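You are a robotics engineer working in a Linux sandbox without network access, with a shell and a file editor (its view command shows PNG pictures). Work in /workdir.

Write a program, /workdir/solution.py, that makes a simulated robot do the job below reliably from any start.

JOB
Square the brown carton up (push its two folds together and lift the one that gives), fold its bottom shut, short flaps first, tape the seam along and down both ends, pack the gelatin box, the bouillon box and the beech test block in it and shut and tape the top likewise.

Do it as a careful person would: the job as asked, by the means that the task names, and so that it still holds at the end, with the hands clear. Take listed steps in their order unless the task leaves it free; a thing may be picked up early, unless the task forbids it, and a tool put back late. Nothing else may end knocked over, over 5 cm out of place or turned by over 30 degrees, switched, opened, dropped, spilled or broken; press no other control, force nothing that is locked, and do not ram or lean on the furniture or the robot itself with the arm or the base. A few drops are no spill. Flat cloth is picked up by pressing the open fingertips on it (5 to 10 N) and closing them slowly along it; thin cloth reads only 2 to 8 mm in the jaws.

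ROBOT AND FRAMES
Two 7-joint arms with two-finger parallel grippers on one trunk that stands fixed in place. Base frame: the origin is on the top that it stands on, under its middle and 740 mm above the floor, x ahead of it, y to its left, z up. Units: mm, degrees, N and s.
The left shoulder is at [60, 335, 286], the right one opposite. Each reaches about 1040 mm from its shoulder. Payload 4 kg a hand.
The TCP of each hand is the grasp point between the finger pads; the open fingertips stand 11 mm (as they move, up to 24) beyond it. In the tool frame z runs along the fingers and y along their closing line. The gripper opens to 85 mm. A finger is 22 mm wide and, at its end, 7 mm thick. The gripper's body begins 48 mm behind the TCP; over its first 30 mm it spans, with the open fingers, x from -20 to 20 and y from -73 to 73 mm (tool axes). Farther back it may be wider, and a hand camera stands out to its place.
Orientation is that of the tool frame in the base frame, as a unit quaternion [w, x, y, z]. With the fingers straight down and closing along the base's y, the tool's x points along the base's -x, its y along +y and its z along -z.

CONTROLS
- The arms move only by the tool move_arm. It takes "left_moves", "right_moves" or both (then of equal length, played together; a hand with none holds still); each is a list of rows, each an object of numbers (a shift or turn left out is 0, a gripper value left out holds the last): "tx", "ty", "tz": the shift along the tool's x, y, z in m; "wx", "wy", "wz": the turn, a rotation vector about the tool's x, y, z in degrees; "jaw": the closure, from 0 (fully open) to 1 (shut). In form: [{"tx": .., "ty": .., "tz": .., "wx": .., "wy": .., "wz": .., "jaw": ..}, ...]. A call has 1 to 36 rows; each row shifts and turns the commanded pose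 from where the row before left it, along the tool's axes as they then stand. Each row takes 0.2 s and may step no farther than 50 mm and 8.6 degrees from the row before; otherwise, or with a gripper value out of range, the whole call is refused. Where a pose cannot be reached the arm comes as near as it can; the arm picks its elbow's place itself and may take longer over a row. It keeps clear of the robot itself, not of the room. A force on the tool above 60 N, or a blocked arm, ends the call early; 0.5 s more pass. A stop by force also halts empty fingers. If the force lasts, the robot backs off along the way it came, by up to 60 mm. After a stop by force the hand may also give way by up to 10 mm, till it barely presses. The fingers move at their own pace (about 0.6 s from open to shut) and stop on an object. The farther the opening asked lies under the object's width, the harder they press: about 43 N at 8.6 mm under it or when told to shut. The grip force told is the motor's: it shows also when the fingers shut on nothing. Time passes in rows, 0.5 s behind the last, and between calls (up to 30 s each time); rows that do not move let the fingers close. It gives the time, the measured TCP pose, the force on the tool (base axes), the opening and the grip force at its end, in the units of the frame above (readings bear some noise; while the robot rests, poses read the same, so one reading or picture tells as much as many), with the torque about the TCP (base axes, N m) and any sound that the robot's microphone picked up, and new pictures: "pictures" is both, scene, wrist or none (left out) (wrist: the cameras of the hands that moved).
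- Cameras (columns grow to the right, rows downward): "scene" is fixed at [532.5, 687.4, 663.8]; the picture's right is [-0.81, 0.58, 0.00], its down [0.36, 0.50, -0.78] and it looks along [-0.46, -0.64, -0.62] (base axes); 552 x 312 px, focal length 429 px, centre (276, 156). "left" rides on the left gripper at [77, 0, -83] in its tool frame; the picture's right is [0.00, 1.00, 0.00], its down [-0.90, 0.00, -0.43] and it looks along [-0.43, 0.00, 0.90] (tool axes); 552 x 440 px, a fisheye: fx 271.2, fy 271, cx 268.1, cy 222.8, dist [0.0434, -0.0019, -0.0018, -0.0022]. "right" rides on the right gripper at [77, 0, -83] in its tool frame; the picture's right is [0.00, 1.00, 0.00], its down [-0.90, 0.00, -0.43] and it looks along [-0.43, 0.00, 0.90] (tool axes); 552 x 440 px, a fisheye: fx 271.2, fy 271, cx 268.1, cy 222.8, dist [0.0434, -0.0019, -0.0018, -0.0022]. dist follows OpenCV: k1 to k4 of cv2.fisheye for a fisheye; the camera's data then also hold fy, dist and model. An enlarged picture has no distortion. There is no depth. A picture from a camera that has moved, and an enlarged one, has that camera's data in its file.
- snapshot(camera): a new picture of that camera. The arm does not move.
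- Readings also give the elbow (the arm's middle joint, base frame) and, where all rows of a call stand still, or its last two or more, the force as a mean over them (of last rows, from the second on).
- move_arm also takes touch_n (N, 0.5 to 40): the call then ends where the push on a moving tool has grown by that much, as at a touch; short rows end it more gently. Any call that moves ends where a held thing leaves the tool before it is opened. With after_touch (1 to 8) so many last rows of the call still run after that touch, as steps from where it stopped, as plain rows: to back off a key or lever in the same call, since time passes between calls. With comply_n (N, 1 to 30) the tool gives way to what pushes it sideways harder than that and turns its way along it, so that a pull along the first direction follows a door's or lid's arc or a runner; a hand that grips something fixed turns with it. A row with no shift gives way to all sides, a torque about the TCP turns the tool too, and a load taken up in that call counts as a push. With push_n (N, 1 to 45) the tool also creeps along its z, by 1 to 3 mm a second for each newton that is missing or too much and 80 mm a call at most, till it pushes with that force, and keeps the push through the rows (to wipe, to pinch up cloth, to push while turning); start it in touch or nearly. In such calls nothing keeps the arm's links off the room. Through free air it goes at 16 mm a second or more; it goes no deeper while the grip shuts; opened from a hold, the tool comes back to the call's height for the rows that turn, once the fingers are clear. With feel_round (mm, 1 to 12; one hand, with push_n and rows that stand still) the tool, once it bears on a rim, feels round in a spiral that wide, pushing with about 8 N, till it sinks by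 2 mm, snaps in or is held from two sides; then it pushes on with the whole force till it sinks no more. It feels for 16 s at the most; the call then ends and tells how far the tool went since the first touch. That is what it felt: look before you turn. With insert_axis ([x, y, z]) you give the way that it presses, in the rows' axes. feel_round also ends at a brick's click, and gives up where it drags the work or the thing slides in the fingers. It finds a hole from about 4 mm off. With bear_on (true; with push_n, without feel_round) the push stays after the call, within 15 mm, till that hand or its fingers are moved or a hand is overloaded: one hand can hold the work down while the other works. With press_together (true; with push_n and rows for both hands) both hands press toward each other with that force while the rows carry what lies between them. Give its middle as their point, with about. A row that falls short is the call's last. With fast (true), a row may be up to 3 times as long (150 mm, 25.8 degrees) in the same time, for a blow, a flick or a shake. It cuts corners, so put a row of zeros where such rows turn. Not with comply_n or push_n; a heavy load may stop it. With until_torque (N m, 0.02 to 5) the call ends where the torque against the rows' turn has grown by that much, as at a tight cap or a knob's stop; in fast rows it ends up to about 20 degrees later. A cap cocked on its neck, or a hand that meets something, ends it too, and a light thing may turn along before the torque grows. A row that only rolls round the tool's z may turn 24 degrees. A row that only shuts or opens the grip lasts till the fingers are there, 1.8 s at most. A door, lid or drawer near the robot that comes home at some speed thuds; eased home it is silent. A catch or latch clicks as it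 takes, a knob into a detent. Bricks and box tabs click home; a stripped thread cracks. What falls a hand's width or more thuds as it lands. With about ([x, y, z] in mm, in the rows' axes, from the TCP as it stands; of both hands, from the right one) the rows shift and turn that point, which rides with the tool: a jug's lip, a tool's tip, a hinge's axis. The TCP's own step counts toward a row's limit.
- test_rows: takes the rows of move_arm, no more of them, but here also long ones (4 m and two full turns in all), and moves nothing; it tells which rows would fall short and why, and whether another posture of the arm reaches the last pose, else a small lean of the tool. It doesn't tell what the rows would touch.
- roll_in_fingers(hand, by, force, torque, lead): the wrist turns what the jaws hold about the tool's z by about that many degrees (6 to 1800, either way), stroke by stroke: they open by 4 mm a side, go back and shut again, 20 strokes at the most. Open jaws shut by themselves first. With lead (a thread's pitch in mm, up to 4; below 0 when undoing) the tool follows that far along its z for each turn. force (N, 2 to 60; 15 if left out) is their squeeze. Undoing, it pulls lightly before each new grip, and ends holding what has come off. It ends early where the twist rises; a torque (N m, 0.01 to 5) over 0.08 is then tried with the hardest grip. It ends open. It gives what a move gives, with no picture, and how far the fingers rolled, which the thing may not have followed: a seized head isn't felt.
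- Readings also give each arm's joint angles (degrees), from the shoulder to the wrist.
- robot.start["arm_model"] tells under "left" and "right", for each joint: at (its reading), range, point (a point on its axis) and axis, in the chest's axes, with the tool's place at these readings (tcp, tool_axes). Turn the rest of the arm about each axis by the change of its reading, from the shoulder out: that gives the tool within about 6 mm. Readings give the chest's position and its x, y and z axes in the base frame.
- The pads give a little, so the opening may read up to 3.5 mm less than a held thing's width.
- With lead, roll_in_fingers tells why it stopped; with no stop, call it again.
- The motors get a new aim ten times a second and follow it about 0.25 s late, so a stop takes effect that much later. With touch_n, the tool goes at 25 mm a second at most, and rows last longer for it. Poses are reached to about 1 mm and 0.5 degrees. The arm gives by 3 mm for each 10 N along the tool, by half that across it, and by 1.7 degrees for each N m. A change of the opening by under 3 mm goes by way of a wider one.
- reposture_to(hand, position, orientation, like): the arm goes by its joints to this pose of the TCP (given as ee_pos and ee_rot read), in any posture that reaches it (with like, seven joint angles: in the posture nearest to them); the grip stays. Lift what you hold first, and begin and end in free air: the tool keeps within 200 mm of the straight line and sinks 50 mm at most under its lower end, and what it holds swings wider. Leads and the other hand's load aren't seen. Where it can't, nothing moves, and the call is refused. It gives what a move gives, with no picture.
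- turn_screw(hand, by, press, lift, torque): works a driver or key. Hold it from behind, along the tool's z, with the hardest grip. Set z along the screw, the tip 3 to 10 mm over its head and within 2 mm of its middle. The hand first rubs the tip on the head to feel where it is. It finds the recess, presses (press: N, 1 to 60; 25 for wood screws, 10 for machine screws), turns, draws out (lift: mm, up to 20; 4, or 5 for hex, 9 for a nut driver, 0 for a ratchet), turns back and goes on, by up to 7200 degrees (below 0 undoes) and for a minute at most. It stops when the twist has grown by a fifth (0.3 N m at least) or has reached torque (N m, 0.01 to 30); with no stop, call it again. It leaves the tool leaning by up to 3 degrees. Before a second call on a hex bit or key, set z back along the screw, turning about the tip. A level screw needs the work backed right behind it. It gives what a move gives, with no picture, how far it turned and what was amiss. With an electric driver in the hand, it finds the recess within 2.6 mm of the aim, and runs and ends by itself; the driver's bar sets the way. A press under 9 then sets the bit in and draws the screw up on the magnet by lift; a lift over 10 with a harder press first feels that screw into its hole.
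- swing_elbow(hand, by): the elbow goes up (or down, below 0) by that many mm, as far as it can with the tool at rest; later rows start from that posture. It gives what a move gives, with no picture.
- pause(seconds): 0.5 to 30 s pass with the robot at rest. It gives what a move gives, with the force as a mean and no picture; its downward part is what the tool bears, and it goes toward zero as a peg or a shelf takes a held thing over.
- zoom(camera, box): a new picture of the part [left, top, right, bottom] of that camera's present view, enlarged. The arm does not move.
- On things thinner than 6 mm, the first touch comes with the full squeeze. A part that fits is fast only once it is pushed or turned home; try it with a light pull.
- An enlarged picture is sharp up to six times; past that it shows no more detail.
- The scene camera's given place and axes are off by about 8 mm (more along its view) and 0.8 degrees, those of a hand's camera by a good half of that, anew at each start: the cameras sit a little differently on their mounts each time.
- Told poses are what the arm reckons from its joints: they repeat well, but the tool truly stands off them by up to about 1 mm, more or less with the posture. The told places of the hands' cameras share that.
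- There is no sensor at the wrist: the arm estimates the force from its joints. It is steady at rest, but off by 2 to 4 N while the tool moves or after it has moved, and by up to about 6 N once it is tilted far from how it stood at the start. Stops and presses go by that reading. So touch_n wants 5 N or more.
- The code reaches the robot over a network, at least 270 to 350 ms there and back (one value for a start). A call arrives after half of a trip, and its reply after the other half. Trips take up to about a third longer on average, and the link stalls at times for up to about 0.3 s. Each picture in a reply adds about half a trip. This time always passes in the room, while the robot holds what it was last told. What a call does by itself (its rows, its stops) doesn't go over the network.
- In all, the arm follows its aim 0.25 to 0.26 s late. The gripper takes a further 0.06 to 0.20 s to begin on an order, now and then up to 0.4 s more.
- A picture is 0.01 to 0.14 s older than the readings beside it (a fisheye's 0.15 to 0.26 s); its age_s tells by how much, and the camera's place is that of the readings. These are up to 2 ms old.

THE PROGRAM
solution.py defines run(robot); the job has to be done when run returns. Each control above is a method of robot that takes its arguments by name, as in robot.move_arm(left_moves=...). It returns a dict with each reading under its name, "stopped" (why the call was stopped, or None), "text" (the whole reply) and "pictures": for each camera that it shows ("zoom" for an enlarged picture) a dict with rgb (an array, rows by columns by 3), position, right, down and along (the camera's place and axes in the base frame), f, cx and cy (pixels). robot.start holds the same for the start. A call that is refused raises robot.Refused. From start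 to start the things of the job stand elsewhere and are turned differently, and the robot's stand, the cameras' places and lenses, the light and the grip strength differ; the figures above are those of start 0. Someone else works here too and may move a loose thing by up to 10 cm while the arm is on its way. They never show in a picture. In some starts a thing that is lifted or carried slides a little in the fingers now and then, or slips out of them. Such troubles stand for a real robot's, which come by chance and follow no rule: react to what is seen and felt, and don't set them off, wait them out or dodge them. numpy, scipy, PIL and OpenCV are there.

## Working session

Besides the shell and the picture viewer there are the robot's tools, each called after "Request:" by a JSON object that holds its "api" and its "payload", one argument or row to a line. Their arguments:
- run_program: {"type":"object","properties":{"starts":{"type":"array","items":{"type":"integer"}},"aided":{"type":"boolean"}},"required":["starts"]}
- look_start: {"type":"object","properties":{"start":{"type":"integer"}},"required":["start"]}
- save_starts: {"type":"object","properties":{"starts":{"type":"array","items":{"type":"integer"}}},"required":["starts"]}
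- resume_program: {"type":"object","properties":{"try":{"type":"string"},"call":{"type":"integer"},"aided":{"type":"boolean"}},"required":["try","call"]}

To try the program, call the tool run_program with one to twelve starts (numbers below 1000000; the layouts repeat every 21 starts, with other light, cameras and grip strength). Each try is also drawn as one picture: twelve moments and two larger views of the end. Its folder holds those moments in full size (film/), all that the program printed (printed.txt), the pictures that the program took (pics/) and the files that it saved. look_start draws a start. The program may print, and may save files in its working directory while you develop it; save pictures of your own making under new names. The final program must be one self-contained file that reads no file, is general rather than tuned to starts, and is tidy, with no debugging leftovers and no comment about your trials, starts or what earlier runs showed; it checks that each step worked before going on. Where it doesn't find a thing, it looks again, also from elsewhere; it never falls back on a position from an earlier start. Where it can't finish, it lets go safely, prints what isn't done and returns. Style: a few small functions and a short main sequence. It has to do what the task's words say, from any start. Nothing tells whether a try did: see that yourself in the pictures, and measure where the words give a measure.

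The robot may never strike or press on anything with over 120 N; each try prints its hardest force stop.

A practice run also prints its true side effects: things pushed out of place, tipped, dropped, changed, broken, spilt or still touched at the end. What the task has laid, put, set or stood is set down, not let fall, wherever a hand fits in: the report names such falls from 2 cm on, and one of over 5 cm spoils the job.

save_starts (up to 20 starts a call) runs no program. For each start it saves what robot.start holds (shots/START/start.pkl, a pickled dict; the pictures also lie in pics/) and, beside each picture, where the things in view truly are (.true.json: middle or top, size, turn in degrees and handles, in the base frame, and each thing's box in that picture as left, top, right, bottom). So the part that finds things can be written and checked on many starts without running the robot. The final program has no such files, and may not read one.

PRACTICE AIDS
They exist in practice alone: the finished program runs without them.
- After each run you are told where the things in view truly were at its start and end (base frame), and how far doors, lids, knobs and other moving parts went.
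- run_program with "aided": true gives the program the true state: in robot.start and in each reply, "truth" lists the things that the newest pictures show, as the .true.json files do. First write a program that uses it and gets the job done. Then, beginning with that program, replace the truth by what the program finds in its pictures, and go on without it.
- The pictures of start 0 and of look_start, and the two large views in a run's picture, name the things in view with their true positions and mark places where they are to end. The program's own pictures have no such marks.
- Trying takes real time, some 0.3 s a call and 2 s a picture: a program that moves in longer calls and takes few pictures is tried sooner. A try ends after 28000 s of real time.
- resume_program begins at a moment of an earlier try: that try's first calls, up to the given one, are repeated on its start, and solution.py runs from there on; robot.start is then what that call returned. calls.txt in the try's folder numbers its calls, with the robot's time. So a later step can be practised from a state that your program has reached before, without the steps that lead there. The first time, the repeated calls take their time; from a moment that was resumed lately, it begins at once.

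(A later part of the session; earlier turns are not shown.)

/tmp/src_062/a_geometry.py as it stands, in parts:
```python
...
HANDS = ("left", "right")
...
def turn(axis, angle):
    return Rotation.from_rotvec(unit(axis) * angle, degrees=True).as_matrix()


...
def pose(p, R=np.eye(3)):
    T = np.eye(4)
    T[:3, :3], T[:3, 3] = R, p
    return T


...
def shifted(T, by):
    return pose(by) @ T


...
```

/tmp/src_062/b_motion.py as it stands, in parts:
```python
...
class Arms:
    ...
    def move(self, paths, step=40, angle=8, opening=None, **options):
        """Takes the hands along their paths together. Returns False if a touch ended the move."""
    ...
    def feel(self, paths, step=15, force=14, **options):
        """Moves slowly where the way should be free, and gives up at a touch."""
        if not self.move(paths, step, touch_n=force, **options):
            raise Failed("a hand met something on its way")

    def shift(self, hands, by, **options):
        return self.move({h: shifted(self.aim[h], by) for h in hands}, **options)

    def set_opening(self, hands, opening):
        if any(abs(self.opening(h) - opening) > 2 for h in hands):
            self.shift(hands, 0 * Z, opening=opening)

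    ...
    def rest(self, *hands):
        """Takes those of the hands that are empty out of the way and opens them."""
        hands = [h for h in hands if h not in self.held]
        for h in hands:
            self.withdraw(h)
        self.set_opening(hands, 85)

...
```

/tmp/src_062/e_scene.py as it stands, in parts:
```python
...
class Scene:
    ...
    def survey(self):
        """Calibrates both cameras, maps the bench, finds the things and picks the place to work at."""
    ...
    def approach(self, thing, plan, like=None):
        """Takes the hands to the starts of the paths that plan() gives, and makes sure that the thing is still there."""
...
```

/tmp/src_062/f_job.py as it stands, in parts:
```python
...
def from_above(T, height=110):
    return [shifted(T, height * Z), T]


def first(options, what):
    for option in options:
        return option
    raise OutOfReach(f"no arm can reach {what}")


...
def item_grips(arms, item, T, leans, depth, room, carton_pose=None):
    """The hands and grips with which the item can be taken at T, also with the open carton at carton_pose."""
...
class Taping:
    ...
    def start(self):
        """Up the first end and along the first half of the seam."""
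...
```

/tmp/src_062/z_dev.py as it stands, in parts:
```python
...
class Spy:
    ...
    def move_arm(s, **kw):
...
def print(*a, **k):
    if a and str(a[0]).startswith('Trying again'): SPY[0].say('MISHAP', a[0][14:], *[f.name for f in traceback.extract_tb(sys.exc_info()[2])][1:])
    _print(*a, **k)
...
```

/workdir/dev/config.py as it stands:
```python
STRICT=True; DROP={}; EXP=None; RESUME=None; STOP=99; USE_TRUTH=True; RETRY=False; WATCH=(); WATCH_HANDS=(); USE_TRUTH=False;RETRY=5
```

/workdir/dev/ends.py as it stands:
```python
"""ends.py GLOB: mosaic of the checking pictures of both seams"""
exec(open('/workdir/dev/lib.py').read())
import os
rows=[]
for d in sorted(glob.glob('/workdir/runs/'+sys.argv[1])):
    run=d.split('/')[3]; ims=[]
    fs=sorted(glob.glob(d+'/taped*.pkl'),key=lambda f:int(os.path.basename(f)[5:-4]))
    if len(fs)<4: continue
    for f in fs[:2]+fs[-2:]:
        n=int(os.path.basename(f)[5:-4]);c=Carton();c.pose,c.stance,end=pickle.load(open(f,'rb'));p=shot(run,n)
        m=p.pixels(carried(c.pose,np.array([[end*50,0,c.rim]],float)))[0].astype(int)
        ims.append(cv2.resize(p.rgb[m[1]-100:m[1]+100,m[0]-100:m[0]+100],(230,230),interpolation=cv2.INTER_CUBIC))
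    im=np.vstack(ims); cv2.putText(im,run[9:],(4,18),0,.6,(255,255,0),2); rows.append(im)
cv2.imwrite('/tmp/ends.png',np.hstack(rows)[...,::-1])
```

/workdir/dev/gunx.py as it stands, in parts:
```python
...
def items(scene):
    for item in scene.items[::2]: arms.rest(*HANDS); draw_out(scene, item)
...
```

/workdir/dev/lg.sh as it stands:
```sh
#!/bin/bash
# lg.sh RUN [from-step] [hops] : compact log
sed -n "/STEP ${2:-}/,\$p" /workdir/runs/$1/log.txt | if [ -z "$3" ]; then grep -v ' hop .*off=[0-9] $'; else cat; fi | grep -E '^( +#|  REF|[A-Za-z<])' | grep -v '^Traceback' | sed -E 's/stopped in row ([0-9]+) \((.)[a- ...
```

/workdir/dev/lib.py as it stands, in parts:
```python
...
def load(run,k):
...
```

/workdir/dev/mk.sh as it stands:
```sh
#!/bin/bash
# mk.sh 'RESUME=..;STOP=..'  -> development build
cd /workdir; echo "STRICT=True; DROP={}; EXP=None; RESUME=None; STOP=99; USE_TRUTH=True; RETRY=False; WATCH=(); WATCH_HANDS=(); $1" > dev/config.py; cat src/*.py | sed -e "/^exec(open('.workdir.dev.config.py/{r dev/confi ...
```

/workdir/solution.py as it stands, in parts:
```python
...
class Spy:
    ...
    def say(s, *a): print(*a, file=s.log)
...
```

Request:
{"api": "run_program", "payload": {
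  "starts": [62,63,64,66,67,68,69,70,71,72,77,86]
}}

```text
start 62: the program ran to its end; ended at 1665 s after 565 calls; force stops 0; side effects: none; picture: runs/062_start62/film.png
truly, at the start (base frame, mm): brown carton middle [44.0, 157.0, 2.0], turned 135.0 degrees; gelatin box middle [122.0, -173.0, 15.0], turned 144.0 degrees; brown carton inside top [75.0, 189.0, 79.0], turned 135.0 degrees; bouillon box middle [279.0, -61.0, 16.0], turned 139.0 degrees; beech test block middle [135.0, -57.0, 18.0], turned 40.0 degrees; brown carton left bottom flap middle [129.0, 192.0, 8.0], turned to 0.0 degrees (shut 90.0, open 0.0); brown carton left wall middle [69.0, 132.0, 8.0], turned to 2.0 degrees (shut 90.0, open 0.0); brown carton front bottom flap middle [107.0, 220.0, 2.0], turned to 0.0 degrees (shut 90.0, open 0.0)
truly, at the end (base frame, mm): brown carton middle [230.0, -164.0, 52.0], turned 179.0 degrees; brown carton front top flap middle [230.0, -126.0, 103.0], turned to 90.3 degrees (shut 90.0, open 0.0); blue drive gear middle [542.0, -469.0, 12.0], turned 155.0 degrees; brown carton left top flap middle [302.0, -90.0, 99.0], turned to 90.0 degrees (shut 90.0, open 0.0)
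truly, parts that move: brown carton left bottom flap turns from 90 (shut) to 0 (open) degrees: 0 at the start, 0 to 167.8 on the way, 89.7 at the end; brown carton left wall turns from 90 (shut) to 0 (open) degrees: 2 at the start, 2 to 135 on the way, 87.7 at the end; brown carton front bottom flap turns from 90 (shut) to 0 (open) degrees: 0 at the start, -0.1 to 90.3 on the way, 90 at the end; brown carton left top flap turns from 90 (shut) to 0 (open) degrees: 0 at the start, 0 to 163.1 on the way, 90 at the end; brown carton back bottom flap turns from 90 (shut) to 0 (open) degrees: 0 at the start, 0 to 90.3 on the way, 90 at the end; brown carton front top flap turns from 90 (shut) to 0 (open) degrees: 0 at the start, -77.6 to 90.3 on the way, 90.3 at the end; brown carton back top flap turns from 90 (shut) to 0 (open) degrees: 0 at the start, -76.1 to 90.3 on the way, 90.1 at the end; brown carton back wall turns from 90 (shut) to 0 (open) degrees: 178 at the start, 45 to 178 on the way, 92.3 at the end
Trying again: the fingers missed the beech test block.
reached 18 call 563 clock 1664 real 2398

start 63: the program ran to its end; ended at 1581 s after 547 calls; force stops 0; side effects: none; picture: runs/062_start63/film.png
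truly, at the start (base frame, mm): brown carton middle [142.0, 80.0, 2.0], turned 90.0 degrees; gelatin box middle [57.0, -193.0, 15.0], turned -5.0 degrees; brown carton inside top [187.0, 80.0, 79.0], turned 90.0 degrees; bouillon box middle [163.0, -244.0, 16.0], turned 6.0 degrees; beech test block middle [262.0, -197.0, 18.0], turned 138.0 degrees; brown carton back bottom flap middle [231.0, 230.0, 11.0], turned to 0.0 degrees (shut 90.0, open 0.0); brown carton front bottom flap middle [231.0, 80.0, 2.0], turned to 0.0 degrees (shut 90.0, open 0.0); brown carton left bottom flap middle [227.0, 45.0, 8.0], turned to 0.0 degrees (shut 90.0, open 0.0); brown carton back wall middle [142.0, 230.0, 11.0], turned to 178.0 degrees (shut 90.0, open 0.0); brown carton left wall middle [142.0, 45.0, 8.0], turned to 2.0 degrees (shut 90.0, open 0.0)
truly, at the end (base frame, mm): brown carton middle [230.0, -157.0, 52.0], turned 179.0 degrees; brown carton front top flap middle [230.0, -119.0, 103.0], turned to 90.3 degrees (shut 90.0, open 0.0); brown carton left top flap middle [302.0, -82.0, 99.0], turned to 90.0 degrees (shut 90.0, open 0.0)
truly, parts that move: brown carton back bottom flap turns from 90 (shut) to 0 (open) degrees: 0 at the start, 0 to 90.3 on the way, 90 at the end; brown carton front bottom flap turns from 90 (shut) to 0 (open) degrees: 0 at the start, -0.1 to 90.3 on the way, 90 at the end; brown carton left bottom flap turns from 90 (shut) to 0 (open) degrees: 0 at the start, 0 to 162.6 on the way, 89.7 at the end; brown carton back wall turns from 90 (shut) to 0 (open) degrees: 178 at the start, 45 to 178 on the way, 91.8 at the end; brown carton left wall turns from 90 (shut) to 0 (open) degrees: 2 at the start, 2 to 135 on the way, 88.2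 at the end; brown carton back top flap turns from 90 (shut) to 0 (open) degrees: 0 at the start, -74.9 to 90.3 on the way, 90.2 at the end; brown carton front top flap turns from 90 (shut) to 0 (open) degrees: 0 at the start, -76.7 to 90.3 on the way, 90.3 at the end; brown carton left top flap turns from 90 (shut) to 0 (open) degrees: 0 at the start, 0 to 161.2 on the way, 90 at the end
Trying again: the gelatin box left the fingers.
reached 18 call 545 clock 1581 real 2210

start 64: the program ran to its end; ended at 1530 s after 509 calls; force stops 0; side effects: none; picture: runs/062_start64/film.png
truly, at the start (base frame, mm): brown carton middle [142.0, 80.0, 2.0], turned 90.0 degrees; gelatin box middle [6.0, -207.0, 15.0], turned 13.0 degrees; brown carton inside top [187.0, 80.0, 79.0], turned 90.0 degrees; bouillon box middle [242.0, -248.0, 16.0], turned -101.0 degrees; beech test block middle [165.0, -89.0, 18.0], turned -133.0 degrees; brown carton front bottom flap middle [231.0, 80.0, 2.0], turned to 0.0 degrees (shut 90.0, open 0.0); brown carton back bottom flap middle [231.0, 230.0, 11.0], turned to 0.0 degrees (shut 90.0, open 0.0); brown carton left bottom flap middle [227.0, 45.0, 8.0], turned to 0.0 degrees (shut 90.0, open 0.0); brown carton back wall middle [142.0, 230.0, 11.0], turned to 178.0 degrees (shut 90.0, open 0.0); brown carton left wall middle [142.0, 45.0, 8.0], turned to 2.0 degrees (shut 90.0, open 0.0)
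truly, at the end (base frame, mm): brown carton middle [233.0, -165.0, 52.0], turned -179.0 degrees; brown carton front top flap middle [232.0, -127.0, 103.0], turned to 90.3 degrees (shut 90.0, open 0.0); brown carton left top flap middle [303.0, -88.0, 99.0], turned to 90.0 degrees (shut 90.0, open 0.0)
truly, parts that move: brown carton front bottom flap turns from 90 (shut) to 0 (open) degrees: 0 at the start, -0.1 to 90.3 on the way, 90 at the end; brown carton back bottom flap turns from 90 (shut) to 0 (open) degrees: 0 at the start, 0 to 90.3 on the way, 90 at the end; brown carton left bottom flap turns from 90 (shut) to 0 (open) degrees: 0 at the start, 0 to 164.9 on the way, 89.7 at the end; brown carton back wall turns from 90 (shut) to 0 (open) degrees: 178 at the start, 45 to 178 on the way, 92 at the end; brown carton left wall turns from 90 (shut) to 0 (open) degrees: 2 at the start, 2 to 135 on the way, 88 at the end; brown carton back top flap turns from 90 (shut) to 0 (open) degrees: 0 at the start, -75.3 to 90.3 on the way, 90.2 at the end; brown carton front top flap turns from 90 (shut) to 0 (open) degrees: 0 at the start, -76.3 to 90.3 on the way, 90.3 at the end; brown carton left top flap turns from 90 (shut) to 0 (open) degrees: 0 at the start, 0 to 162.3 on the way, 90 at the end
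Trying again: the fingers missed the gelatin box.
reached 18 call 507 clock 1530 real 2184

start 66: the program ran to its end; ended at 1648 s after 542 calls; force stops 0; side effects: none; picture: runs/062_start66/film.png
truly, at the start (base frame, mm): brown carton middle [44.0, 157.0, 2.0], turned 135.0 degrees; gelatin box middle [281.0, -80.0, 15.0], turned -57.0 degrees; brown carton inside top [75.0, 189.0, 79.0], turned 135.0 degrees; bouillon box middle [110.0, -178.0, 16.0], turned 50.0 degrees; beech test block middle [321.0, 47.0, 18.0], turned -176.0 degrees; brown carton left bottom flap middle [129.0, 192.0, 8.0], turned to 0.0 degrees (shut 90.0, open 0.0); brown carton left wall middle [69.0, 132.0, 8.0], turned to 2.0 degrees (shut 90.0, open 0.0); brown carton front bottom flap middle [107.0, 220.0, 2.0], turned to 0.0 degrees (shut 90.0, open 0.0)
truly, at the end (base frame, mm): brown carton middle [233.0, -162.0, 52.0], turned -179.0 degrees; brown carton front top flap middle [232.0, -124.0, 103.0], turned to 90.3 degrees (shut 90.0, open 0.0); blue drive gear middle [542.0, -469.0, 12.0], turned 155.0 degrees; brown carton left top flap middle [302.0, -85.0, 99.0], turned to 90.0 degrees (shut 90.0, open 0.0)
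truly, parts that move: brown carton left bottom flap turns from 90 (shut) to 0 (open) degrees: 0 at the start, 0 to 165.2 on the way, 89.7 at the end; brown carton left wall turns from 90 (shut) to 0 (open) degrees: 2 at the start, 2 to 135 on the way, 87.7 at the end; brown carton front bottom flap turns from 90 (shut) to 0 (open) degrees: 0 at the start, -0.1 to 90.3 on the way, 90 at the end; brown carton left top flap turns from 90 (shut) to 0 (open) degrees: 0 at the start, 0 to 162.4 on the way, 90 at the end; brown carton back bottom flap turns from 90 (shut) to 0 (open) degrees: 0 at the start, 0 to 90.3 on the way, 90 at the end; brown carton front top flap turns from 90 (shut) to 0 (open) degrees: 0 at the start, -77.2 to 90.3 on the way, 90.3 at the end; brown carton back top flap turns from 90 (shut) to 0 (open) degrees: 0 at the start, -75.9 to 90.3 on the way, 90.2 at the end; brown carton back wall turns from 90 (shut) to 0 (open) degrees: 178 at the start, 45 to 178 on the way, 92.3 at the end
reached 18 call 538 clock 1648 real 2404

start 67: the program ran to its end; ended at 1648 s after 561 calls; force stops 0; side effects: none; picture: runs/062_start67/film.png
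truly, at the start (base frame, mm): brown carton middle [44.0, 157.0, 2.0], turned 135.0 degrees; gelatin box middle [106.0, -141.0, 15.0], turned -169.0 degrees; brown carton inside top [75.0, 189.0, 79.0], turned 135.0 degrees; bouillon box middle [255.0, -91.0, 16.0], turned 54.0 degrees; beech test block middle [347.0, 49.0, 18.0], turned -17.0 degrees
truly, at the end (base frame, mm): brown carton middle [233.0, -161.0, 52.0], turned -179.0 degrees; blue drive gear middle [543.0, -469.0, 12.0], turned 155.0 degrees; brown carton front top flap middle [232.0, -123.0, 103.0], turned to 90.3 degrees (shut 90.0, open 0.0); brown carton left top flap middle [302.0, -84.0, 99.0], turned to 90.0 degrees (shut 90.0, open 0.0)
truly, parts that move: brown carton left bottom flap turns from 90 (shut) to 0 (open) degrees: 0 at the start, 0 to 167.7 on the way, 89.7 at the end; brown carton front bottom flap turns from 90 (shut) to 0 (open) degrees: 0 at the start, -0.1 to 90.3 on the way, 90 at the end; brown carton left wall turns from 90 (shut) to 0 (open) degrees: 2 at the start, 2 to 135 on the way, 87.9 at the end; brown carton left top flap turns from 90 (shut) to 0 (open) degrees: 0 at the start, 0 to 161.9 on the way, 90 at the end; brown carton back bottom flap turns from 90 (shut) to 0 (open) degrees: 0 at the start, 0 to 90.3 on the way, 90 at the end; brown carton back top flap turns from 90 (shut) to 0 (open) degrees: 0 at the start, -75.8 to 90.3 on the way, 90.2 at the end; brown carton front top flap turns from 90 (shut) to 0 (open) degrees: 0 at the start, -76.5 to 90.3 on the way, 90.3 at the end; brown carton back wall turns from 90 (shut) to 0 (open) degrees: 178 at the start, 45 to 178 on the way, 92.1 at the end
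reached 18 call 561 clock 1648 real 2345

start 68: the program ran to its end; ended at 1602 s after 544 calls; force stops 0; side effects: none; picture: runs/062_start68/film.png
truly, at the start (base frame, mm): brown carton middle [44.0, 157.0, 2.0], turned 135.0 degrees; gelatin box middle [94.0, -118.0, 15.0], turned -138.0 degrees; brown carton inside top [75.0, 189.0, 79.0], turned 135.0 degrees; bouillon box middle [330.0, -13.0, 16.0], turned 152.0 degrees; beech test block middle [222.0, 10.0, 18.0], turned -60.0 degrees; brown carton left bottom flap middle [129.0, 192.0, 8.0], turned to 0.0 degrees (shut 90.0, open 0.0)
truly, at the end (base frame, mm): brown carton middle [231.0, -166.0, 52.0], turned 180.0 degrees; brown carton front top flap middle [231.0, -128.0, 103.0], turned to 90.3 degrees (shut 90.0, open 0.0); blue drive gear middle [543.0, -469.0, 12.0], turned 155.0 degrees; brown carton left top flap middle [303.0, -91.0, 99.0], turned to 90.0 degrees (shut 90.0, open 0.0)
truly, parts that move: brown carton left bottom flap turns from 90 (shut) to 0 (open) degrees: 0 at the start, 0 to 165.7 on the way, 89.7 at the end; brown carton front bottom flap turns from 90 (shut) to 0 (open) degrees: 0 at the start, -0.1 to 90.3 on the way, 90.1 at the end; brown carton left wall turns from 90 (shut) to 0 (open) degrees: 2 at the start, 2 to 135 on the way, 87.9 at the end; brown carton left top flap turns from 90 (shut) to 0 (open) degrees: 0 at the start, 0 to 162 on the way, 90 at the end; brown carton back bottom flap turns from 90 (shut) to 0 (open) degrees: 0 at the start, 0 to 90.3 on the way, 90 at the end; brown carton front top flap turns from 90 (shut) to 0 (open) degrees: 0 at the start, -77 to 90.3 on the way, 90.3 at the end; brown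 carton back top flap turns from 90 (shut) to 0 (open) degrees: 0 at the start, -75.7 to 90.3 on the way, 90.2 at the end; brown carton back wall turns from 90 (shut) to 0 (open) degrees: 178 at the start, 45 to 178 on the way, 92.1 at the end
reached 18 call 543 clock 1602 real 2259

start 69: the program ran to its end; ended at 1851 s after 572 calls; force stops 0; side effects: loan bouillon on the floor; loan bouillon broken; loan bouillon was dropped, not set down; picture: runs/062_start69/film.png
truly, at the start (base frame, mm): brown carton middle [142.0, 80.0, 2.0], turned 90.0 degrees; gelatin box middle [50.0, -135.0, 15.0], turned -3.0 degrees; brown carton inside top [187.0, 80.0, 79.0], turned 90.0 degrees; bouillon box middle [192.0, -244.0, 16.0], turned -69.0 degrees; beech test block middle [163.0, -70.0, 18.0], turned -13.0 degrees; brown carton back bottom flap middle [231.0, 230.0, 11.0], turned to 0.0 degrees (shut 90.0, open 0.0); brown carton front bottom flap middle [231.0, 80.0, 2.0], turned to 0.0 degrees (shut 90.0, open 0.0); brown carton left bottom flap middle [227.0, 45.0, 8.0], turned to 0.0 degrees (shut 90.0, open 0.0); brown carton back wall middle [142.0, 230.0, 11.0], turned to 178.0 degrees (shut 90.0, open 0.0); brown carton left wall middle [142.0, 45.0, 8.0], turned to 2.0 degrees (shut 90.0, open 0.0)
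truly, at the end (base frame, mm): brown carton middle [232.0, -165.0, 52.0], turned 179.0 degrees; gelatin box middle [201.0, -109.0, 22.0], turned 89.0 degrees; brown carton inside top [234.0, -88.0, 8.0], turned 179.0 degrees; bouillon box middle [807.0, 318.0, -724.0], turned -13.0 degrees; beech test block middle [-83.0, -224.0, 18.0], turned 90.0 degrees; brown carton front top flap middle [232.0, -188.0, 133.0], turned to -38.4 degrees (shut 90.0, open 0.0); brown carton left top flap middle [343.0, -90.0, 137.0], turned to 0.0 degrees (shut 90.0, open 0.0)
truly, parts that move: brown carton back bottom flap turns from 90 (shut) to 0 (open) degrees: 0 at the start, 0 to 90.3 on the way, 90 at the end; brown carton front bottom flap turns from 90 (shut) to 0 (open) degrees: 0 at the start, -0.1 to 90.3 on the way, 90.2 at the end; brown carton left bottom flap turns from 90 (shut) to 0 (open) degrees: 0 at the start, 0 to 167.1 on the way, 89.9 at the end; brown carton back wall turns from 90 (shut) to 0 (open) degrees: 178 at the start, 45 to 178 on the way, 92.6 at the end; brown carton left wall turns from 90 (shut) to 0 (open) degrees: 2 at the start, 2 to 135 on the way, 87.4 at the end; brown carton back top flap turns from 90 (shut) to 0 (open) degrees: 0 at the start, -74.9 to 2.1 on the way, -37.1 at the end; brown carton front top flap turns from 90 (shut) to 0 (open) degrees: 0 at the start, -77.6 to 1.7 on the way, -38.4 at the end; brown carton left top flap turns from 90 (shut) to 0 (open) degrees: 0 at the start, 0 to 0 on the way, 0 at the end
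Trying again: the fingers missed the beech test block.
Trying again: the fingers missed the bouillon box.
Trying again: the bouillon box is nowhere to be seen.
Trying again: the bouillon box is nowhere to be seen.
Trying again: the bouillon box is nowhere to be seen.
FAILED 14 pack the bouillon box Failed('the bouillon box is nowhere to be seen')
reached 14 call 570 clock 1851 real 2505

start 70: the program ran to its end; ended at 1684 s after 576 calls; force stops 0; side effects: none; picture: runs/062_start70/film.png
truly, at the start (base frame, mm): brown carton middle [44.0, 157.0, 2.0], turned 135.0 degrees; gelatin box middle [79.0, -136.0, 15.0], turned -146.0 degrees; brown carton inside top [75.0, 189.0, 79.0], turned 135.0 degrees; bouillon box middle [190.0, 42.0, 16.0], turned -66.0 degrees; beech test block middle [326.0, 57.0, 18.0], turned 140.0 degrees; brown carton left bottom flap middle [129.0, 192.0, 8.0], turned to 0.0 degrees (shut 90.0, open 0.0); brown carton left wall middle [69.0, 132.0, 8.0], turned to 2.0 degrees (shut 90.0, open 0.0); brown carton front bottom flap middle [107.0, 220.0, 2.0], turned to 0.0 degrees (shut 90.0, open 0.0)
truly, at the end (base frame, mm): brown carton middle [231.0, -168.0, 52.0], turned 177.0 degrees; brown carton front top flap middle [233.0, -130.0, 103.0], turned to 90.3 degrees (shut 90.0, open 0.0); blue drive gear middle [542.0, -469.0, 12.0], turned 155.0 degrees; brown carton left top flap middle [306.0, -96.0, 99.0], turned to 90.0 degrees (shut 90.0, open 0.0)
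truly, parts that move: brown carton left bottom flap turns from 90 (shut) to 0 (open) degrees: 0 at the start, 0 to 164 on the way, 89.7 at the end; brown carton left wall turns from 90 (shut) to 0 (open) degrees: 2 at the start, 2 to 135 on the way, 88.1 at the end; brown carton front bottom flap turns from 90 (shut) to 0 (open) degrees: 0 at the start, -0.1 to 90.3 on the way, 90 at the end; brown carton left top flap turns from 90 (shut) to 0 (open) degrees: 0 at the start, 0 to 162.2 on the way, 90 at the end; brown carton back bottom flap turns from 90 (shut) to 0 (open) degrees: 0 at the start, 0 to 90.3 on the way, 90 at the end; brown carton front top flap turns from 90 (shut) to 0 (open) degrees: 0 at the start, -77.5 to 90.3 on the way, 90.3 at the end; brown carton back top flap turns from 90 (shut) to 0 (open) degrees: 0 at the start, -75.7 to 90.3 on the way, 90.1 at the end; brown carton back wall turns from 90 (shut) to 0 (open) degrees: 178 at the start, 45 to 178 on the way, 91.9 at the end
Trying again: the tape gun left the fingers.
reached 18 call 576 clock 1684 real 2399

start 71: the program ran to its end; ended at 1661 s after 534 calls; force stops 0; side effects: none; picture: runs/062_start71/film.png
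truly, at the start (base frame, mm): brown carton middle [44.0, 157.0, 2.0], turned 135.0 degrees; gelatin box middle [130.0, -167.0, 15.0], turned 44.0 degrees; brown carton inside top [75.0, 189.0, 79.0], turned 135.0 degrees; bouillon box middle [168.0, 11.0, 16.0], turned -40.0 degrees; beech test block middle [233.0, -69.0, 18.0], turned 69.0 degrees; brown carton left bottom flap middle [129.0, 192.0, 8.0], turned to 0.0 degrees (shut 90.0, open 0.0); brown carton left wall middle [69.0, 132.0, 8.0], turned to 2.0 degrees (shut 90.0, open 0.0); brown carton front bottom flap middle [107.0, 220.0, 2.0], turned to 0.0 degrees (shut 90.0, open 0.0)
truly, at the end (base frame, mm): brown carton middle [232.0, -164.0, 52.0], turned -178.0 degrees; brown carton front top flap middle [230.0, -126.0, 103.0], turned to 90.3 degrees (shut 90.0, open 0.0); blue drive gear middle [543.0, -469.0, 12.0], turned 155.0 degrees; brown carton left top flap middle [299.0, -86.0, 99.0], turned to 90.0 degrees (shut 90.0, open 0.0)
truly, parts that move: brown carton left bottom flap turns from 90 (shut) to 0 (open) degrees: 0 at the start, 0 to 166.5 on the way, 89.7 at the end; brown carton left wall turns from 90 (shut) to 0 (open) degrees: 2 at the start, 2 to 135 on the way, 87.9 at the end; brown carton front bottom flap turns from 90 (shut) to 0 (open) degrees: 0 at the start, -0.1 to 90.3 on the way, 90 at the end; brown carton left top flap turns from 90 (shut) to 0 (open) degrees: 0 at the start, 0 to 162.1 on the way, 90 at the end; brown carton back bottom flap turns from 90 (shut) to 0 (open) degrees: 0 at the start, 0 to 90.3 on the way, 90 at the end; brown carton front top flap turns from 90 (shut) to 0 (open) degrees: 0 at the start, -77.8 to 90.3 on the way, 90.3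 at the end; brown carton back top flap turns from 90 (shut) to 0 (open) degrees: 0 at the start, -75.6 to 90.3 on the way, 90.2 at the end; brown carton back wall turns from 90 (shut) to 0 (open) degrees: 178 at the start, 45 to 178 on the way, 92.1 at the end
reached 18 call 531 clock 1661 real 2322

start 72: the program ran to its end; ended at 1440 s after 486 calls; force stops 0; side effects: none; picture: runs/062_start72/film.png
truly, at the start (base frame, mm): brown carton middle [161.0, 107.0, 2.0], turned 100.0 degrees; gelatin box middle [69.0, -103.0, 15.0], turned -72.0 degrees; brown carton inside top [205.0, 115.0, 79.0], turned 100.0 degrees; bouillon box middle [207.0, -64.0, 16.0], turned 19.0 degrees; beech test block middle [209.0, -168.0, 18.0], turned 39.0 degrees; brown carton back bottom flap middle [224.0, 270.0, 11.0], turned to 0.0 degrees (shut 90.0, open 0.0); brown carton front bottom flap middle [249.0, 122.0, 2.0], turned to 0.0 degrees (shut 90.0, open 0.0); brown carton left bottom flap middle [251.0, 87.0, 8.0], turned to 0.0 degrees (shut 90.0, open 0.0); brown carton back wall middle [136.0, 255.0, 11.0], turned to 178.0 degrees (shut 90.0, open 0.0); brown carton left wall middle [167.0, 73.0, 8.0], turned to 2.0 degrees (shut 90.0, open 0.0)
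truly, at the end (base frame, mm): brown carton middle [236.0, -163.0, 52.0], turned -179.0 degrees; brown carton front top flap middle [236.0, -125.0, 103.0], turned to 90.3 degrees (shut 90.0, open 0.0); red tape gun middle [132.0, 469.0, 29.0], turned 174.0 degrees; brown carton left top flap middle [306.0, -87.0, 99.0], turned to 90.0 degrees (shut 90.0, open 0.0)
truly, parts that move: brown carton back bottom flap turns from 90 (shut) to 0 (open) degrees: 0 at the start, 0 to 90.3 on the way, 90 at the end; brown carton front bottom flap turns from 90 (shut) to 0 (open) degrees: 0 at the start, -1.5 to 90.3 on the way, 90 at the end; brown carton left bottom flap turns from 90 (shut) to 0 (open) degrees: 0 at the start, 0 to 165.2 on the way, 89.7 at the end; brown carton back wall turns from 90 (shut) to 0 (open) degrees: 178 at the start, 45 to 178 on the way, 92.4 at the end; brown carton left wall turns from 90 (shut) to 0 (open) degrees: 2 at the start, 2 to 135 on the way, 87.6 at the end; brown carton left top flap turns from 90 (shut) to 0 (open) degrees: 0 at the start, 0 to 163.2 on the way, 90 at the end; brown carton front top flap turns from 90 (shut) to 0 (open) degrees: 0 at the start, -76.5 to 90.3 on the way, 90.3 at the end; brown carton back top flap turns from 90 (shut) to 0 (open) degrees: 0 at the start, -75.8 to 90.3 on the way, 90.2 at the end
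reached 18 call 486 clock 1440 real 2282

start 77: the program ran to its end; ended at 1396 s after 485 calls; force stops 0; side effects: none; picture: runs/062_start77/film.png
truly, at the start (base frame, mm): brown carton middle [194.0, -36.0, 2.0], turned -97.0 degrees; gelatin box middle [201.0, 306.0, 15.0], turned 56.0 degrees; brown carton inside top [150.0, -30.0, 79.0], turned -97.0 degrees; bouillon box middle [180.0, 178.0, 16.0], turned 1.0 degrees; beech test block middle [13.0, 238.0, 18.0], turned -160.0 degrees; carton leaflet middle [484.0, 4.0, 133.0], turned -98.0 degrees; brown carton left top flap middle [283.0, -11.0, 8.0], turned to 0.0 degrees (shut 90.0, open 0.0); brown carton front top flap middle [283.0, -47.0, 2.0], turned to 0.0 degrees (shut 90.0, open 0.0); brown carton left wall middle [199.0, -1.0, 8.0], turned to 2.0 degrees (shut 90.0, open 0.0); brown carton back top flap middle [264.0, -195.0, 11.0], turned to 0.0 degrees (shut 90.0, open 0.0); brown carton left bottom flap middle [115.0, 10.0, 8.0], turned to 0.0 degrees (shut 90.0, open 0.0); brown carton back wall middle [176.0, -184.0, 11.0], turned to 178.0 degrees (shut 90.0, open 0.0); brown carton front bottom flap middle [106.0, -24.0, 2.0], turned to 0.0 degrees (shut 90.0, open 0.0); blue drive gear middle [198.0, 765.0, 12.0], turned -70.0 degrees; brown carton back bottom flap middle [87.0, -173.0, 11.0], turned to 0.0 degrees (shut 90.0, open 0.0)
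truly, at the end (base frame, mm): brown carton middle [306.0, 108.0, 52.0], turned -86.0 degrees; red tape gun middle [190.0, -483.0, 29.0], turned 7.0 degrees; brown carton front top flap middle [268.0, 105.0, 103.0], turned to 90.2 degrees (shut 90.0, open 0.0)
truly, parts that move: brown carton left top flap turns from 90 (shut) to 0 (open) degrees: 0 at the start, 0 to 163.5 on the way, 90 at the end; brown carton front top flap turns from 90 (shut) to 0 (open) degrees: 0 at the start, -74.7 to 90.3 on the way, 90.2 at the end; brown carton left wall turns from 90 (shut) to 0 (open) degrees: 2 at the start, 2 to 135 on the way, 87.9 at the end; brown carton back top flap turns from 90 (shut) to 0 (open) degrees: 0 at the start, -76.4 to 90.3 on the way, 90.3 at the end; brown carton left bottom flap turns from 90 (shut) to 0 (open) degrees: 0 at the start, 0 to 165.4 on the way, 89.7 at the end; brown carton back wall turns from 90 (shut) to 0 (open) degrees: 178 at the start, 45 to 178 on the way, 92.1 at the end; brown carton front bottom flap turns from 90 (shut) to 0 (open) degrees: 0 at the start, -1.1 to 90.3 on the way, 90 at the end; brown carton back bottom flap turns from 90 (shut) to 0 (open) degrees: 0 at the start, 0 to 90.3 on the way, 90 at the end
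reached 18 call 485 clock 1395 real 2122

start 86: the program ran to its end; ended at 1455 s after 504 calls; force stops 0; side effects: none; picture: runs/062_start86/film.png
truly, at the start (base frame, mm): brown carton middle [164.0, -35.0, 2.0], turned -85.0 degrees; gelatin box middle [317.0, 240.0, 15.0], turned 72.0 degrees; brown carton inside top [120.0, -39.0, 79.0], turned -85.0 degrees; bouillon box middle [62.0, 139.0, 16.0], turned 95.0 degrees; beech test block middle [119.0, 230.0, 18.0], turned 38.0 degrees; carton leaflet middle [514.0, -5.0, 133.0], turned -89.0 degrees; brown carton left top flap middle [246.0, 8.0, 8.0], turned to 0.0 degrees (shut 90.0, open 0.0); brown carton front top flap middle [253.0, -27.0, 2.0], turned to 0.0 degrees (shut 90.0, open 0.0); brown carton back top flap middle [266.0, -176.0, 11.0], turned to 0.0 degrees (shut 90.0, open 0.0); brown carton left wall middle [161.0, 0.0, 8.0], turned to 2.0 degrees (shut 90.0, open 0.0); brown carton back wall middle [178.0, -184.0, 11.0], turned to 178.0 degrees (shut 90.0, open 0.0); brown carton left bottom flap middle [76.0, -8.0, 8.0], turned to 0.0 degrees (shut 90.0, open 0.0); brown carton front bottom flap middle [76.0, -43.0, 2.0], turned to 0.0 degrees (shut 90.0, open 0.0); brown carton back bottom flap middle [89.0, -192.0, 11.0], turned to 0.0 degrees (shut 90.0, open 0.0)
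truly, at the end (base frame, mm): brown carton middle [304.0, 96.0, 52.0], turned -89.0 degrees; red tape gun middle [201.0, -489.0, 29.0], turned -9.0 degrees; brown carton front top flap middle [266.0, 96.0, 103.0], turned to 90.2 degrees (shut 90.0, open 0.0)
truly, parts that move: brown carton left top flap turns from 90 (shut) to 0 (open) degrees: 0 at the start, 0 to 162.5 on the way, 90 at the end; brown carton front top flap turns from 90 (shut) to 0 (open) degrees: 0 at the start, -74.4 to 90.3 on the way, 90.2 at the end; brown carton back top flap turns from 90 (shut) to 0 (open) degrees: 0 at the start, -76.6 to 90.3 on the way, 90.3 at the end; brown carton left wall turns from 90 (shut) to 0 (open) degrees: 2 at the start, 2 to 135 on the way, 87.7 at the end; brown carton back wall turns from 90 (shut) to 0 (open) degrees: 178 at the start, 45 to 178 on the way, 92.3 at the end; brown carton left bottom flap turns from 90 (shut) to 0 (open) degrees: 0 at the start, 0 to 161.5 on the way, 89.7 at the end; brown carton front bottom flap turns from 90 (shut) to 0 (open) degrees: 0 at the start, -0.1 to 90.3 on the way, 90 at the end; brown carton back bottom flap turns from 90 (shut) to 0 (open) degrees: 0 at the start, 0 to 90.3 on the way, 90 at the end
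reached 18 call 502 clock 1455 real 2220
```

```bash
cd /workdir && dev/lg.sh 062_start69 14 1 | head -32; for s in 62 64 69; do dev/lg.sh 062_start$s 0 | grep -B8 -m1 'MISHAP' | cut -c1-120; done; python3 dev/ends.py '062*'
```

```text
STEP 14 pack the bouillon box: call 378 clock 1174 real 1753
 #379 t=1181 hop l[349 420 380] q=[-79 39 -115 93 -144 -103 102] off=1 
 #380 t=1182 l[349.4 420. 380.2] F[0 -2 -1] w=85.2/0 r[350. -419.7 379.7] F[2 1 0] w=85.2/0
 #381 t=1187 hop l[644 50 522] q=[-33 40 -100 95 -84 -44 63] off=3 
 #382 t=1191 hop l[343 -271 583] q=[-2 44 -94 96 -39 -11 36] off=3 
 #383 t=1194 hop l[-107 -206 362] q=[35 48 -84 98 7 32 10] off=2 
 #384 t=1196 hop l[-138 -103 214] q=[56 49 -78 98 32 55 -5] off=2 
 #385 t=1198 hop l[-82 -97 148] q=[69 51 -71 98 51 71 -18] off=3 
see bouillon box [386] q=[0.92, 0.0] at [-80.5 -95.5] 45.2 [75. 46. 32.]
 #387 t=1200 l[-81.8 -97.1 148.4] F[-2 -1 -1] w=78.4/0
 #388 t=1205 l[-80.7 -95.6 59.2] F[0 0 1] w=78.4/0
 #389 t=1208 l[-80.6 -95.7 38.3] F[0 0 1] w=78.4/0
 #390 t=1210 l[-80.7 -95.7 38.2] F[0 0 0] w=49.1/0
 #391 t=1212 l[-80.7 -95.7 38.2] F[0 0 0] w=46.4/0
 #392 t=1214 l[-81.1 -95.6 37.9] F[1 0 -1] w=44.9/0 stopped in row 4 (left hand): the held thing left the tool
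 #393 t=1215 l[-79.8 -95.7 39.] F[-1 0 0] w=43.6/0
 #394 t=1218 l[-79.8 -95.7 38.] F[0 1 0] w=40.4/2 stopped in row 4 (left hand): the held thing left the tool
 #395 t=1219 l[-79.8 -95.7 38.] F[0 1 0] w=40.4/2
MISHAP the fingers missed the bouillon box. pack pick_up
 #396 t=1220 l[-79.8 -95.7 38.] F[0 1 0] w=40.4/2
 #397 t=1222 r[349.7 -419.7 449.6] F[1 2 1] w=85.2/0
 #398 t=1226 hop l[202 -43 410] q=[6 27 -93 82 27 88 -21] off=3 
 #399 t=1232 hop l[350 420 380] q=[-96 17 -98 93 16 89 -48] off=1 
 #400 t=1233 hop r[350 -420 380] q=[-82 36 -112 93 -147 -100 107] off=1 
 #401 t=1235 l[349.8 419.7 379.6] F[0 -1 0] w=85.2/0 r[350.1 -420.4 380.5] F[2 1 -1] w=85.2/0 heard: thud, thud, thud, thud
 #402 t=1243 hop l[226 174 450] q=[-27 42 -112 81 10 114 95] off=0 
 #404 t=1248 hop l[206 160 398] q=[-8 19 -80 88 11 111 20] off=2 
 #406 t=1254 hop l[254 355 367] q=[-104 34 -95 104 -6 94 42] off=0 
 #408 t=1263 hop l[339 149 380] q=[-6 27 -54 74 7 108 -95] off=1 
 #410 t=1268 hop l[350 420 380] q=[-95 16 -98 93 16 90 -48] off=1 
 #411 t=1272 hop r[650 -348 551] q=[-70 34 -108 90 -109 -48 110] off=1 
 #412 t=1276 hop r[602 -87 753] q=[-59 30 -101 87 -78 8 117] off=4 
 #394 t=1181 l[350. 420.1 379.7] F[0 -2 1] w=85.1/0 r[349.6 -419.7 379.7] F[0 0 -1] w=84.8/0
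see beech test block [396] q=[0.88, 0.0] at [416. -15.5] 0.5 [40. 60. 35.]
 #397 t=1191 r[416.3 -15.4 61.7] F[0 1 0] w=84.8/0
 #398 t=1194 r[416.2 -15.5 41.2] F[0 1 0] w=84.8/0
 #399 t=1196 r[416.2 -15.5 41.2] F[-1 1 0] w=64.0/0
 #400 t=1198 r[416.2 -15.5 41.2] F[-1 1 0] w=60.7/0
 #401 t=1200 r[416.2 -15.5 41.2] F[0 1 0] w=58.1/0
 #402 t=1201 r[416.2 -15.5 41.2] F[0 2 0] w=54.1/0
MISHAP the fingers missed the beech test block. pack pick_up
 #301 t=930 l[349.9 419.8 380.] F[1 -2 1] w=85.1/0 r[349.9 -419.9 379.7] F[1 1 1] w=85.1/0
see gelatin box [306] q=[0.93, 0.0] at [8.5 -206.] -166.8 [85. 54. 30.]
 #307 t=953 l[8.9 -206.3 51.3] F[1 -1 2] w=85.1/0
 #308 t=957 l[8.8 -206.7 30.2] F[0 -1 -1] w=85.1/0
 #309 t=959 l[8.9 -206.3 30.] F[0 -1 -1] w=58.2/0
 #310 t=960 l[8.9 -206.4 30.] F[-1 -1 -1] w=54.4/0
 #311 t=962 l[9. -206.4 30.] F[-1 -1 -1] w=51.2/0
 #312 t=964 l[9. -206.4 30.] F[-1 -1 -1] w=48.3/0
MISHAP the fingers missed the gelatin box. pack shift_item pick_up
 #78 t=266 l[349.7 420.1 380.5] F[-1 -2 -1] w=85.2/0 r[349.9 -419.4 380.] F[2 1 -1] w=85.2/0
see beech test block [80] q=[0.9, 0.0] at [162.5 -67.] -101.5 [40. 60. 35.]
 #81 t=282 l[161.9 -67. 56.3] F[0 0 2] w=85.2/0
 #82 t=285 l[162. -67.4 35.4] F[-1 -1 1] w=85.2/0
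 #83 t=287 l[162.1 -67.3 35.6] F[0 0 0] w=64.4/0
 #84 t=289 l[162.1 -67.4 35.6] F[0 0 1] w=60.5/0
 #85 t=290 l[162.1 -67.4 35.6] F[0 0 1] w=57.2/0
 #86 t=292 l[162.1 -67.4 35.6] F[0 0 0] w=54.3/0
MISHAP the fingers missed the beech test block. set_aside shift_item pick_up
```

```bash
cd /workdir && cat > dev/closings.py <<'E'
import re,glob,sys,collections
n=collections.Counter(); rows=[]
for f in sorted(glob.glob('/workdir/runs/'+sys.argv[1]+'/log.txt')):
    L=open(f).read().split('\n'); strength=max([int(x) for x in re.findall(r'w=0\.0/(\d+)','\n'.join(L))] or [0])
    for i,l in enumerate(L):
        m=re.match(r'see (gel|bou)\w+ box \[\d+\] ',l)
        if not m: continue
        seq=[]
        for k in L[i+1:i+12]:
            w=re.search(r'#\d+ t=\d+ [lr]\[(.*?)\] F\[.*?\] w=(\S+)/(\d+)( stopped)?',k)
            if not w: break
            if float(w[1].split()[2])<48 and float(w[2])<70: seq.append(f"{w[2]}/{w[3]}{'!'*bool(w[4])}")
        if len(seq)<3: continue
        n[m[1]]+=1; rows.append((strength,m[1],f.split('/')[3],seq))
print(n)
for r in sorted(rows):
    if len(sys.argv)>2 or '!' in ''.join(r[3]) or int(r[3][-1].split('/')[1].strip('!'))<6: print(*r[:3],*r[3])
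E
python3 dev/closings.py '0[4-6]*'; python3 dev/closings.py '062*' 1 | awk '{print $1,$2,substr($3,10),$5,$6,$7}' | column -c 170; cat dev/grip.py | head -30
```

```text
Counter({'gel': 132, 'bou': 127})
0 gel 058_start49 58.4/0 54.0/0 51.2/0 48.0/0
0 gel 061_start61 58.3/0 54.4/0 50.8/0! 50.8/0 50.4/0! 48.2/0
0 gel 061_start61 58.3/0 54.4/0 51.1/0 48.2/0
0 gel 061_start61 58.3/0 54.4/0 51.1/0 48.2/0
22 gel 059_start49 58.4/0 54.4/0 51.2/0 48.4/0
25 bou 059_start46 50.4/0 46.4/0 43.2/0 39.6/0
25 gel 061_start41 62.0/2 58.8/1 54.7/1 52.4/1
29 bou 057_start28 50.1/0 45.9/0 43.2/0 39.9/0
30 bou 059_start38 49.3/0 46.4/0 43.5/1! 43.5/2 41.9/8
30 bou 059_start42 50.1/0 46.4/0 43.9/4! 43.9/3 42.8/12
30 gel 062_start77 58.1/0 54.7/0 52.3/4! 52.8/4 51.6/10
32 bou 057_start25 49.6/0 46.9/0 43.5/3! 43.5/3 42.5/9
32 bou 062_start63 49.6/0 46.8/0 44.8/3! 43.7/2! 43.1/2 42.0/8
32 gel 062_start63 58.5/0 54.3/0 51.5/3! 51.5/2 50.1/11
32 gel 062_start63 59.9/6 55.7/4 53.2/5 49.6/5
33 bou 062_start69 49.1/0 46.4/0 44.9/0! 43.6/0 40.4/2! 40.4/2
35 bou 050_start0 50.0/0 45.9/0 43.2/0 40.1/0
35 gel 061_start59 58.1/0 54.7/0 52.1/0 47.9/0
36 bou 057_start39 49.5/0 46.8/0 44.8/4! 44.0/0! 44.0/0 41.5/5
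36 gel 062_start64 58.2/0 54.4/0 51.2/0 48.3/0
exec(open('/workdir/dev/lib.py').read())
import os,re
def cases():
    for f in sorted(glob.glob('/workdir/runs/'+sys.argv[1]+'/log.txt')):
        L=open(f).read().split('\n'); n=0
        for l in L:
            if m:=re.match(r'  #(\d+)',l): n=int(m[1])
            if l.startswith('GRIP'): yield f.split('/')[3],n+1,l
if __name__=='__main__':
  for run,n,l in list(cases())[::3]:
    p=shot(run,n); grip=pose([28,0,31],leaning(X,-45)); core=p.told@inv(CAMERA)@inv(grip)@Gun.CORE
    votes,rim=p.votes(['red']),37*heading(np.arange(0,360,15)[None,:,None]); c=p.cover(votes,carried(core,rim))
    print(run[-2:],n,round(c.mean(),2),round((c==0).mean(),2),np.round(100*np.median(p.cover(p.tint,carried(core,rim)),0)),end='; ')bash: column: command not found
```

```bash
cd /workdir && cat > /tmp/c.py <<'E'
import re,glob,sys,collections,numpy as np
norm=[]
for f in sorted(glob.glob('/workdir/runs/0[4-6]*/log.txt')):
    L=open(f).read().split('\n')
    try: T={int(l.split()[0]):float(l.split()[1]) for l in open(f[:-7]+'calls.txt') if l[0].isdigit()}
    except Exception: continue
    for i,l in enumerate(L):
        m=re.match(r'see (gel|bou)\w+ box \[\d+\] ',l)
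        if not m: continue
        seq=[]; W=54 if m[1]=='gel' else 46
        for k in L[i+1:i+12]:
            w=re.search(r'#(\d+) t=(\d+) [lr]\[(.*?)\] F\[.*?\] w=(\S+)/(\d+)( stopped in row \d)?',k)
            if not w: break
            n=int(w[1])
            if float(w[3].split()[2])<48 and float(w[4])<70 and n in T and n-1 in T and abs(T[n]-int(w[2]))<1: seq.append((round(float(w[4])-W,1),int(w[5]),round(T[n]-T[n-1],1),(w[6] or ' ')[-1]))
        if len(seq)<4: continue
        if any(s[3]!=' ' for s in seq): print(f.split('/')[3],*[f'{a}/{b} {c}s{"!"+d if d!=" " else ""} |' for a,b,c,d in seq])
        elif seq[3][1]>5: norm.append([s[:3] for s in seq[:4]])
a=np.array(norm); print(len(a))
for p in (0,5,50,95,100): print(p,np.percentile(a,p,axis=0).round(1).tolist())
E
python3 /tmp/c.py
```

```text
057_start25 3.6/0 2.1s | 0.9/0 1.6s | -2.5/3 2.3s!4 | -2.5/3 1.1s | -3.5/9 1.9s |
057_start39 3.5/0 2.1s | 0.8/0 1.7s | -1.2/4 2.0s!4 | -2.0/0 1.7s!1 | -2.0/0 1.1s | -4.5/5 1.9s |
059_start38 3.3/0 1.8s | 0.4/0 1.6s | -2.5/1 2.2s!4 | -2.5/2 1.0s | -4.1/8 2.4s |
059_start42 4.1/0 2.0s | 0.4/0 1.6s | -2.1/4 2.5s!4 | -2.1/3 1.0s | -3.2/12 1.8s |
061_start61 4.3/0 2.0s | 0.4/0 1.6s | -3.2/0 2.6s!4 | -3.2/0 1.0s | -3.6/0 2.5s!4 | -5.8/0 1.0s |
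062_start63 3.6/0 2.1s | 0.8/0 1.6s | -1.2/3 2.1s!4 | -2.3/2 1.6s!1 | -2.9/2 1.0s | -4.0/8 1.8s |
062_start63 4.5/0 2.0s | 0.3/0 1.8s | -2.5/3 2.2s!4 | -2.5/2 1.1s | -3.9/11 1.8s |
062_start69 3.1/0 2.1s | 0.4/0 1.7s | -1.1/0 2.0s!4 | -2.4/0 1.0s | -5.6/2 2.4s!4 | -5.6/2 1.1s |
062_start77 4.1/0 2.0s | 0.7/0 1.6s | -1.7/4 2.1s!4 | -1.2/4 1.0s | -2.4/10 2.0s |
239
0 [[3.1, 0.0, 1.8], [-0.1, 0.0, 1.5], [-2.5, 1.0, 1.5], [-4.0, 7.0, 1.7]]
5 [[3.2, 0.0, 1.8], [0.2, 0.0, 1.6], [-1.6, 3.0, 1.6], [-3.2, 8.0, 1.8]]
50 [[4.3, 0.0, 2.0], [0.4, 0.0, 1.6], [-1.2, 4.0, 1.6], [-2.8, 11.0, 1.8]]
95 [[4.5, 0.0, 2.1], [0.9, 0.0, 1.7], [-1.1, 5.0, 2.1], [-2.1, 15.0, 2.0]]
100 [[4.6, 1.0, 2.4], [1.3, 1.0, 2.1], [-0.8, 7.0, 2.4], [-1.5, 18.0, 2.3]]
```

```bash
cd /workdir && cat > dev/closex.py <<'E'
scene.survey()
rs=np.random.RandomState(int(abs(robot.start['left_ee_pos'][0])*10))
key=tuple(np.round(robot.start['left_ee_pos'],1))
import json
name=json.load(open('/workdir/dev/closex.json'))[str(int(round(robot.start['left_ee_pos'][0]*10)))+'_'+str(int(round(robot.start['pictures']['left']['f']*100)))]
scheme={'A':(3.6,.4,-2.8,-6),'B':(2.6,-.6,-3.8,-7),'G':(4.5,-.3,-5.5),'H':(5,-1.4,-6),'R':None}[name]
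for item in scene.items[:2]:
    arms.rest(*HANDS); W=item.width
    h,grip=first(item_grips(arms,item,item.pose,(0,20,-20,35),17,8),'it')
    path=scene.approach(item,lambda:{h:from_above(item.pose@grip)})[h]
    arms.feel({h:shifted(path[1],21*Z)}); arms.feel({h:path[1]},step=1.5,force=7); finals=[]; t0=time.time()
    while time.time()-t0<400:
        arms.move({h:path[1]@pose([0,rs.uniform(-1.5,1.5),0],turn(Z,rs.uniform(-1.5,1.5)))},opening=W+14)
        seq=[]
        for rows in ([[dict(jaw=1-(W+d)/85)]*4 for d in scheme] if scheme else [[dict(jaw=1-(W+2)/85)]*2,[dict(jaw=1-(W+d)/85) for d in np.linspace(1.5,-6,16)]]):
            c=arms.reply['clock']; r=arms.reply=robot.move_arm(**{h+'_moves':rows})
            seq.append(f"{r[h+'_grip_width']-W:.1f}/{r[h+'_finger_force']:.0f}({r['clock']-c:.1f}){'!'*bool(r['stopped'])}")
        finals.append(r[h+'_grip_width']); spy.say('CLOSE',name,item.name[:3],len(finals),*seq); f=r[h+'_finger_force']
        arms.set_opening([h],W+14)
        if f<2.5 or finals[-1]<finals[0]-1.5: break
    arms.shift([h],110*Z)
E
python3 - <<'E'
import pickle,json,glob
d={}
for s,n in zip([69,63,77, 62,64,86, 66,67,70, 68,71, 72],'AAABBBGGGHHR'):
    st=pickle.load(open(f'/workdir/runs/062_start{s}/state00.pkl','rb'))
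    shots=sorted(glob.glob(f'/workdir/runs/062_start{s}/shot*.pkl'))
    f=[x[1]['f'] for x in (pickle.load(open(p,'rb')) for p in shots[:8]) if x[0]=='left'][0]
    d[f"{int(round(st['start']['left_ee_pos'][0]*10))}_{int(round(f*100))}"]=n
print(d,len(d)); json.dump(d,open('/workdir/dev/closex.json','w'))
E
python3 -c "
import pickle,glob
s=pickle.load(open(glob.glob('/workdir/shots/*/start.pkl')[0],'rb')); print(s['pictures'].keys(), s['pictures']['left']['f'])"
dev/mk.sh "USE_TRUTH=False;EXP='closex'"
```

```text
{'4212_27120': 'A', '4375_27120': 'A', '4261_27120': 'A', '4641_27120': 'B', '4398_27120': 'B', '4686_27120': 'B', '4616_27120': 'G', '4513_27120': 'G', '4299_27120': 'G', '4401_27120': 'H', '4819_27120': 'H', '3946_27120': 'R'} 12
dict_keys(['scene', 'right', 'left']) 271.2
```

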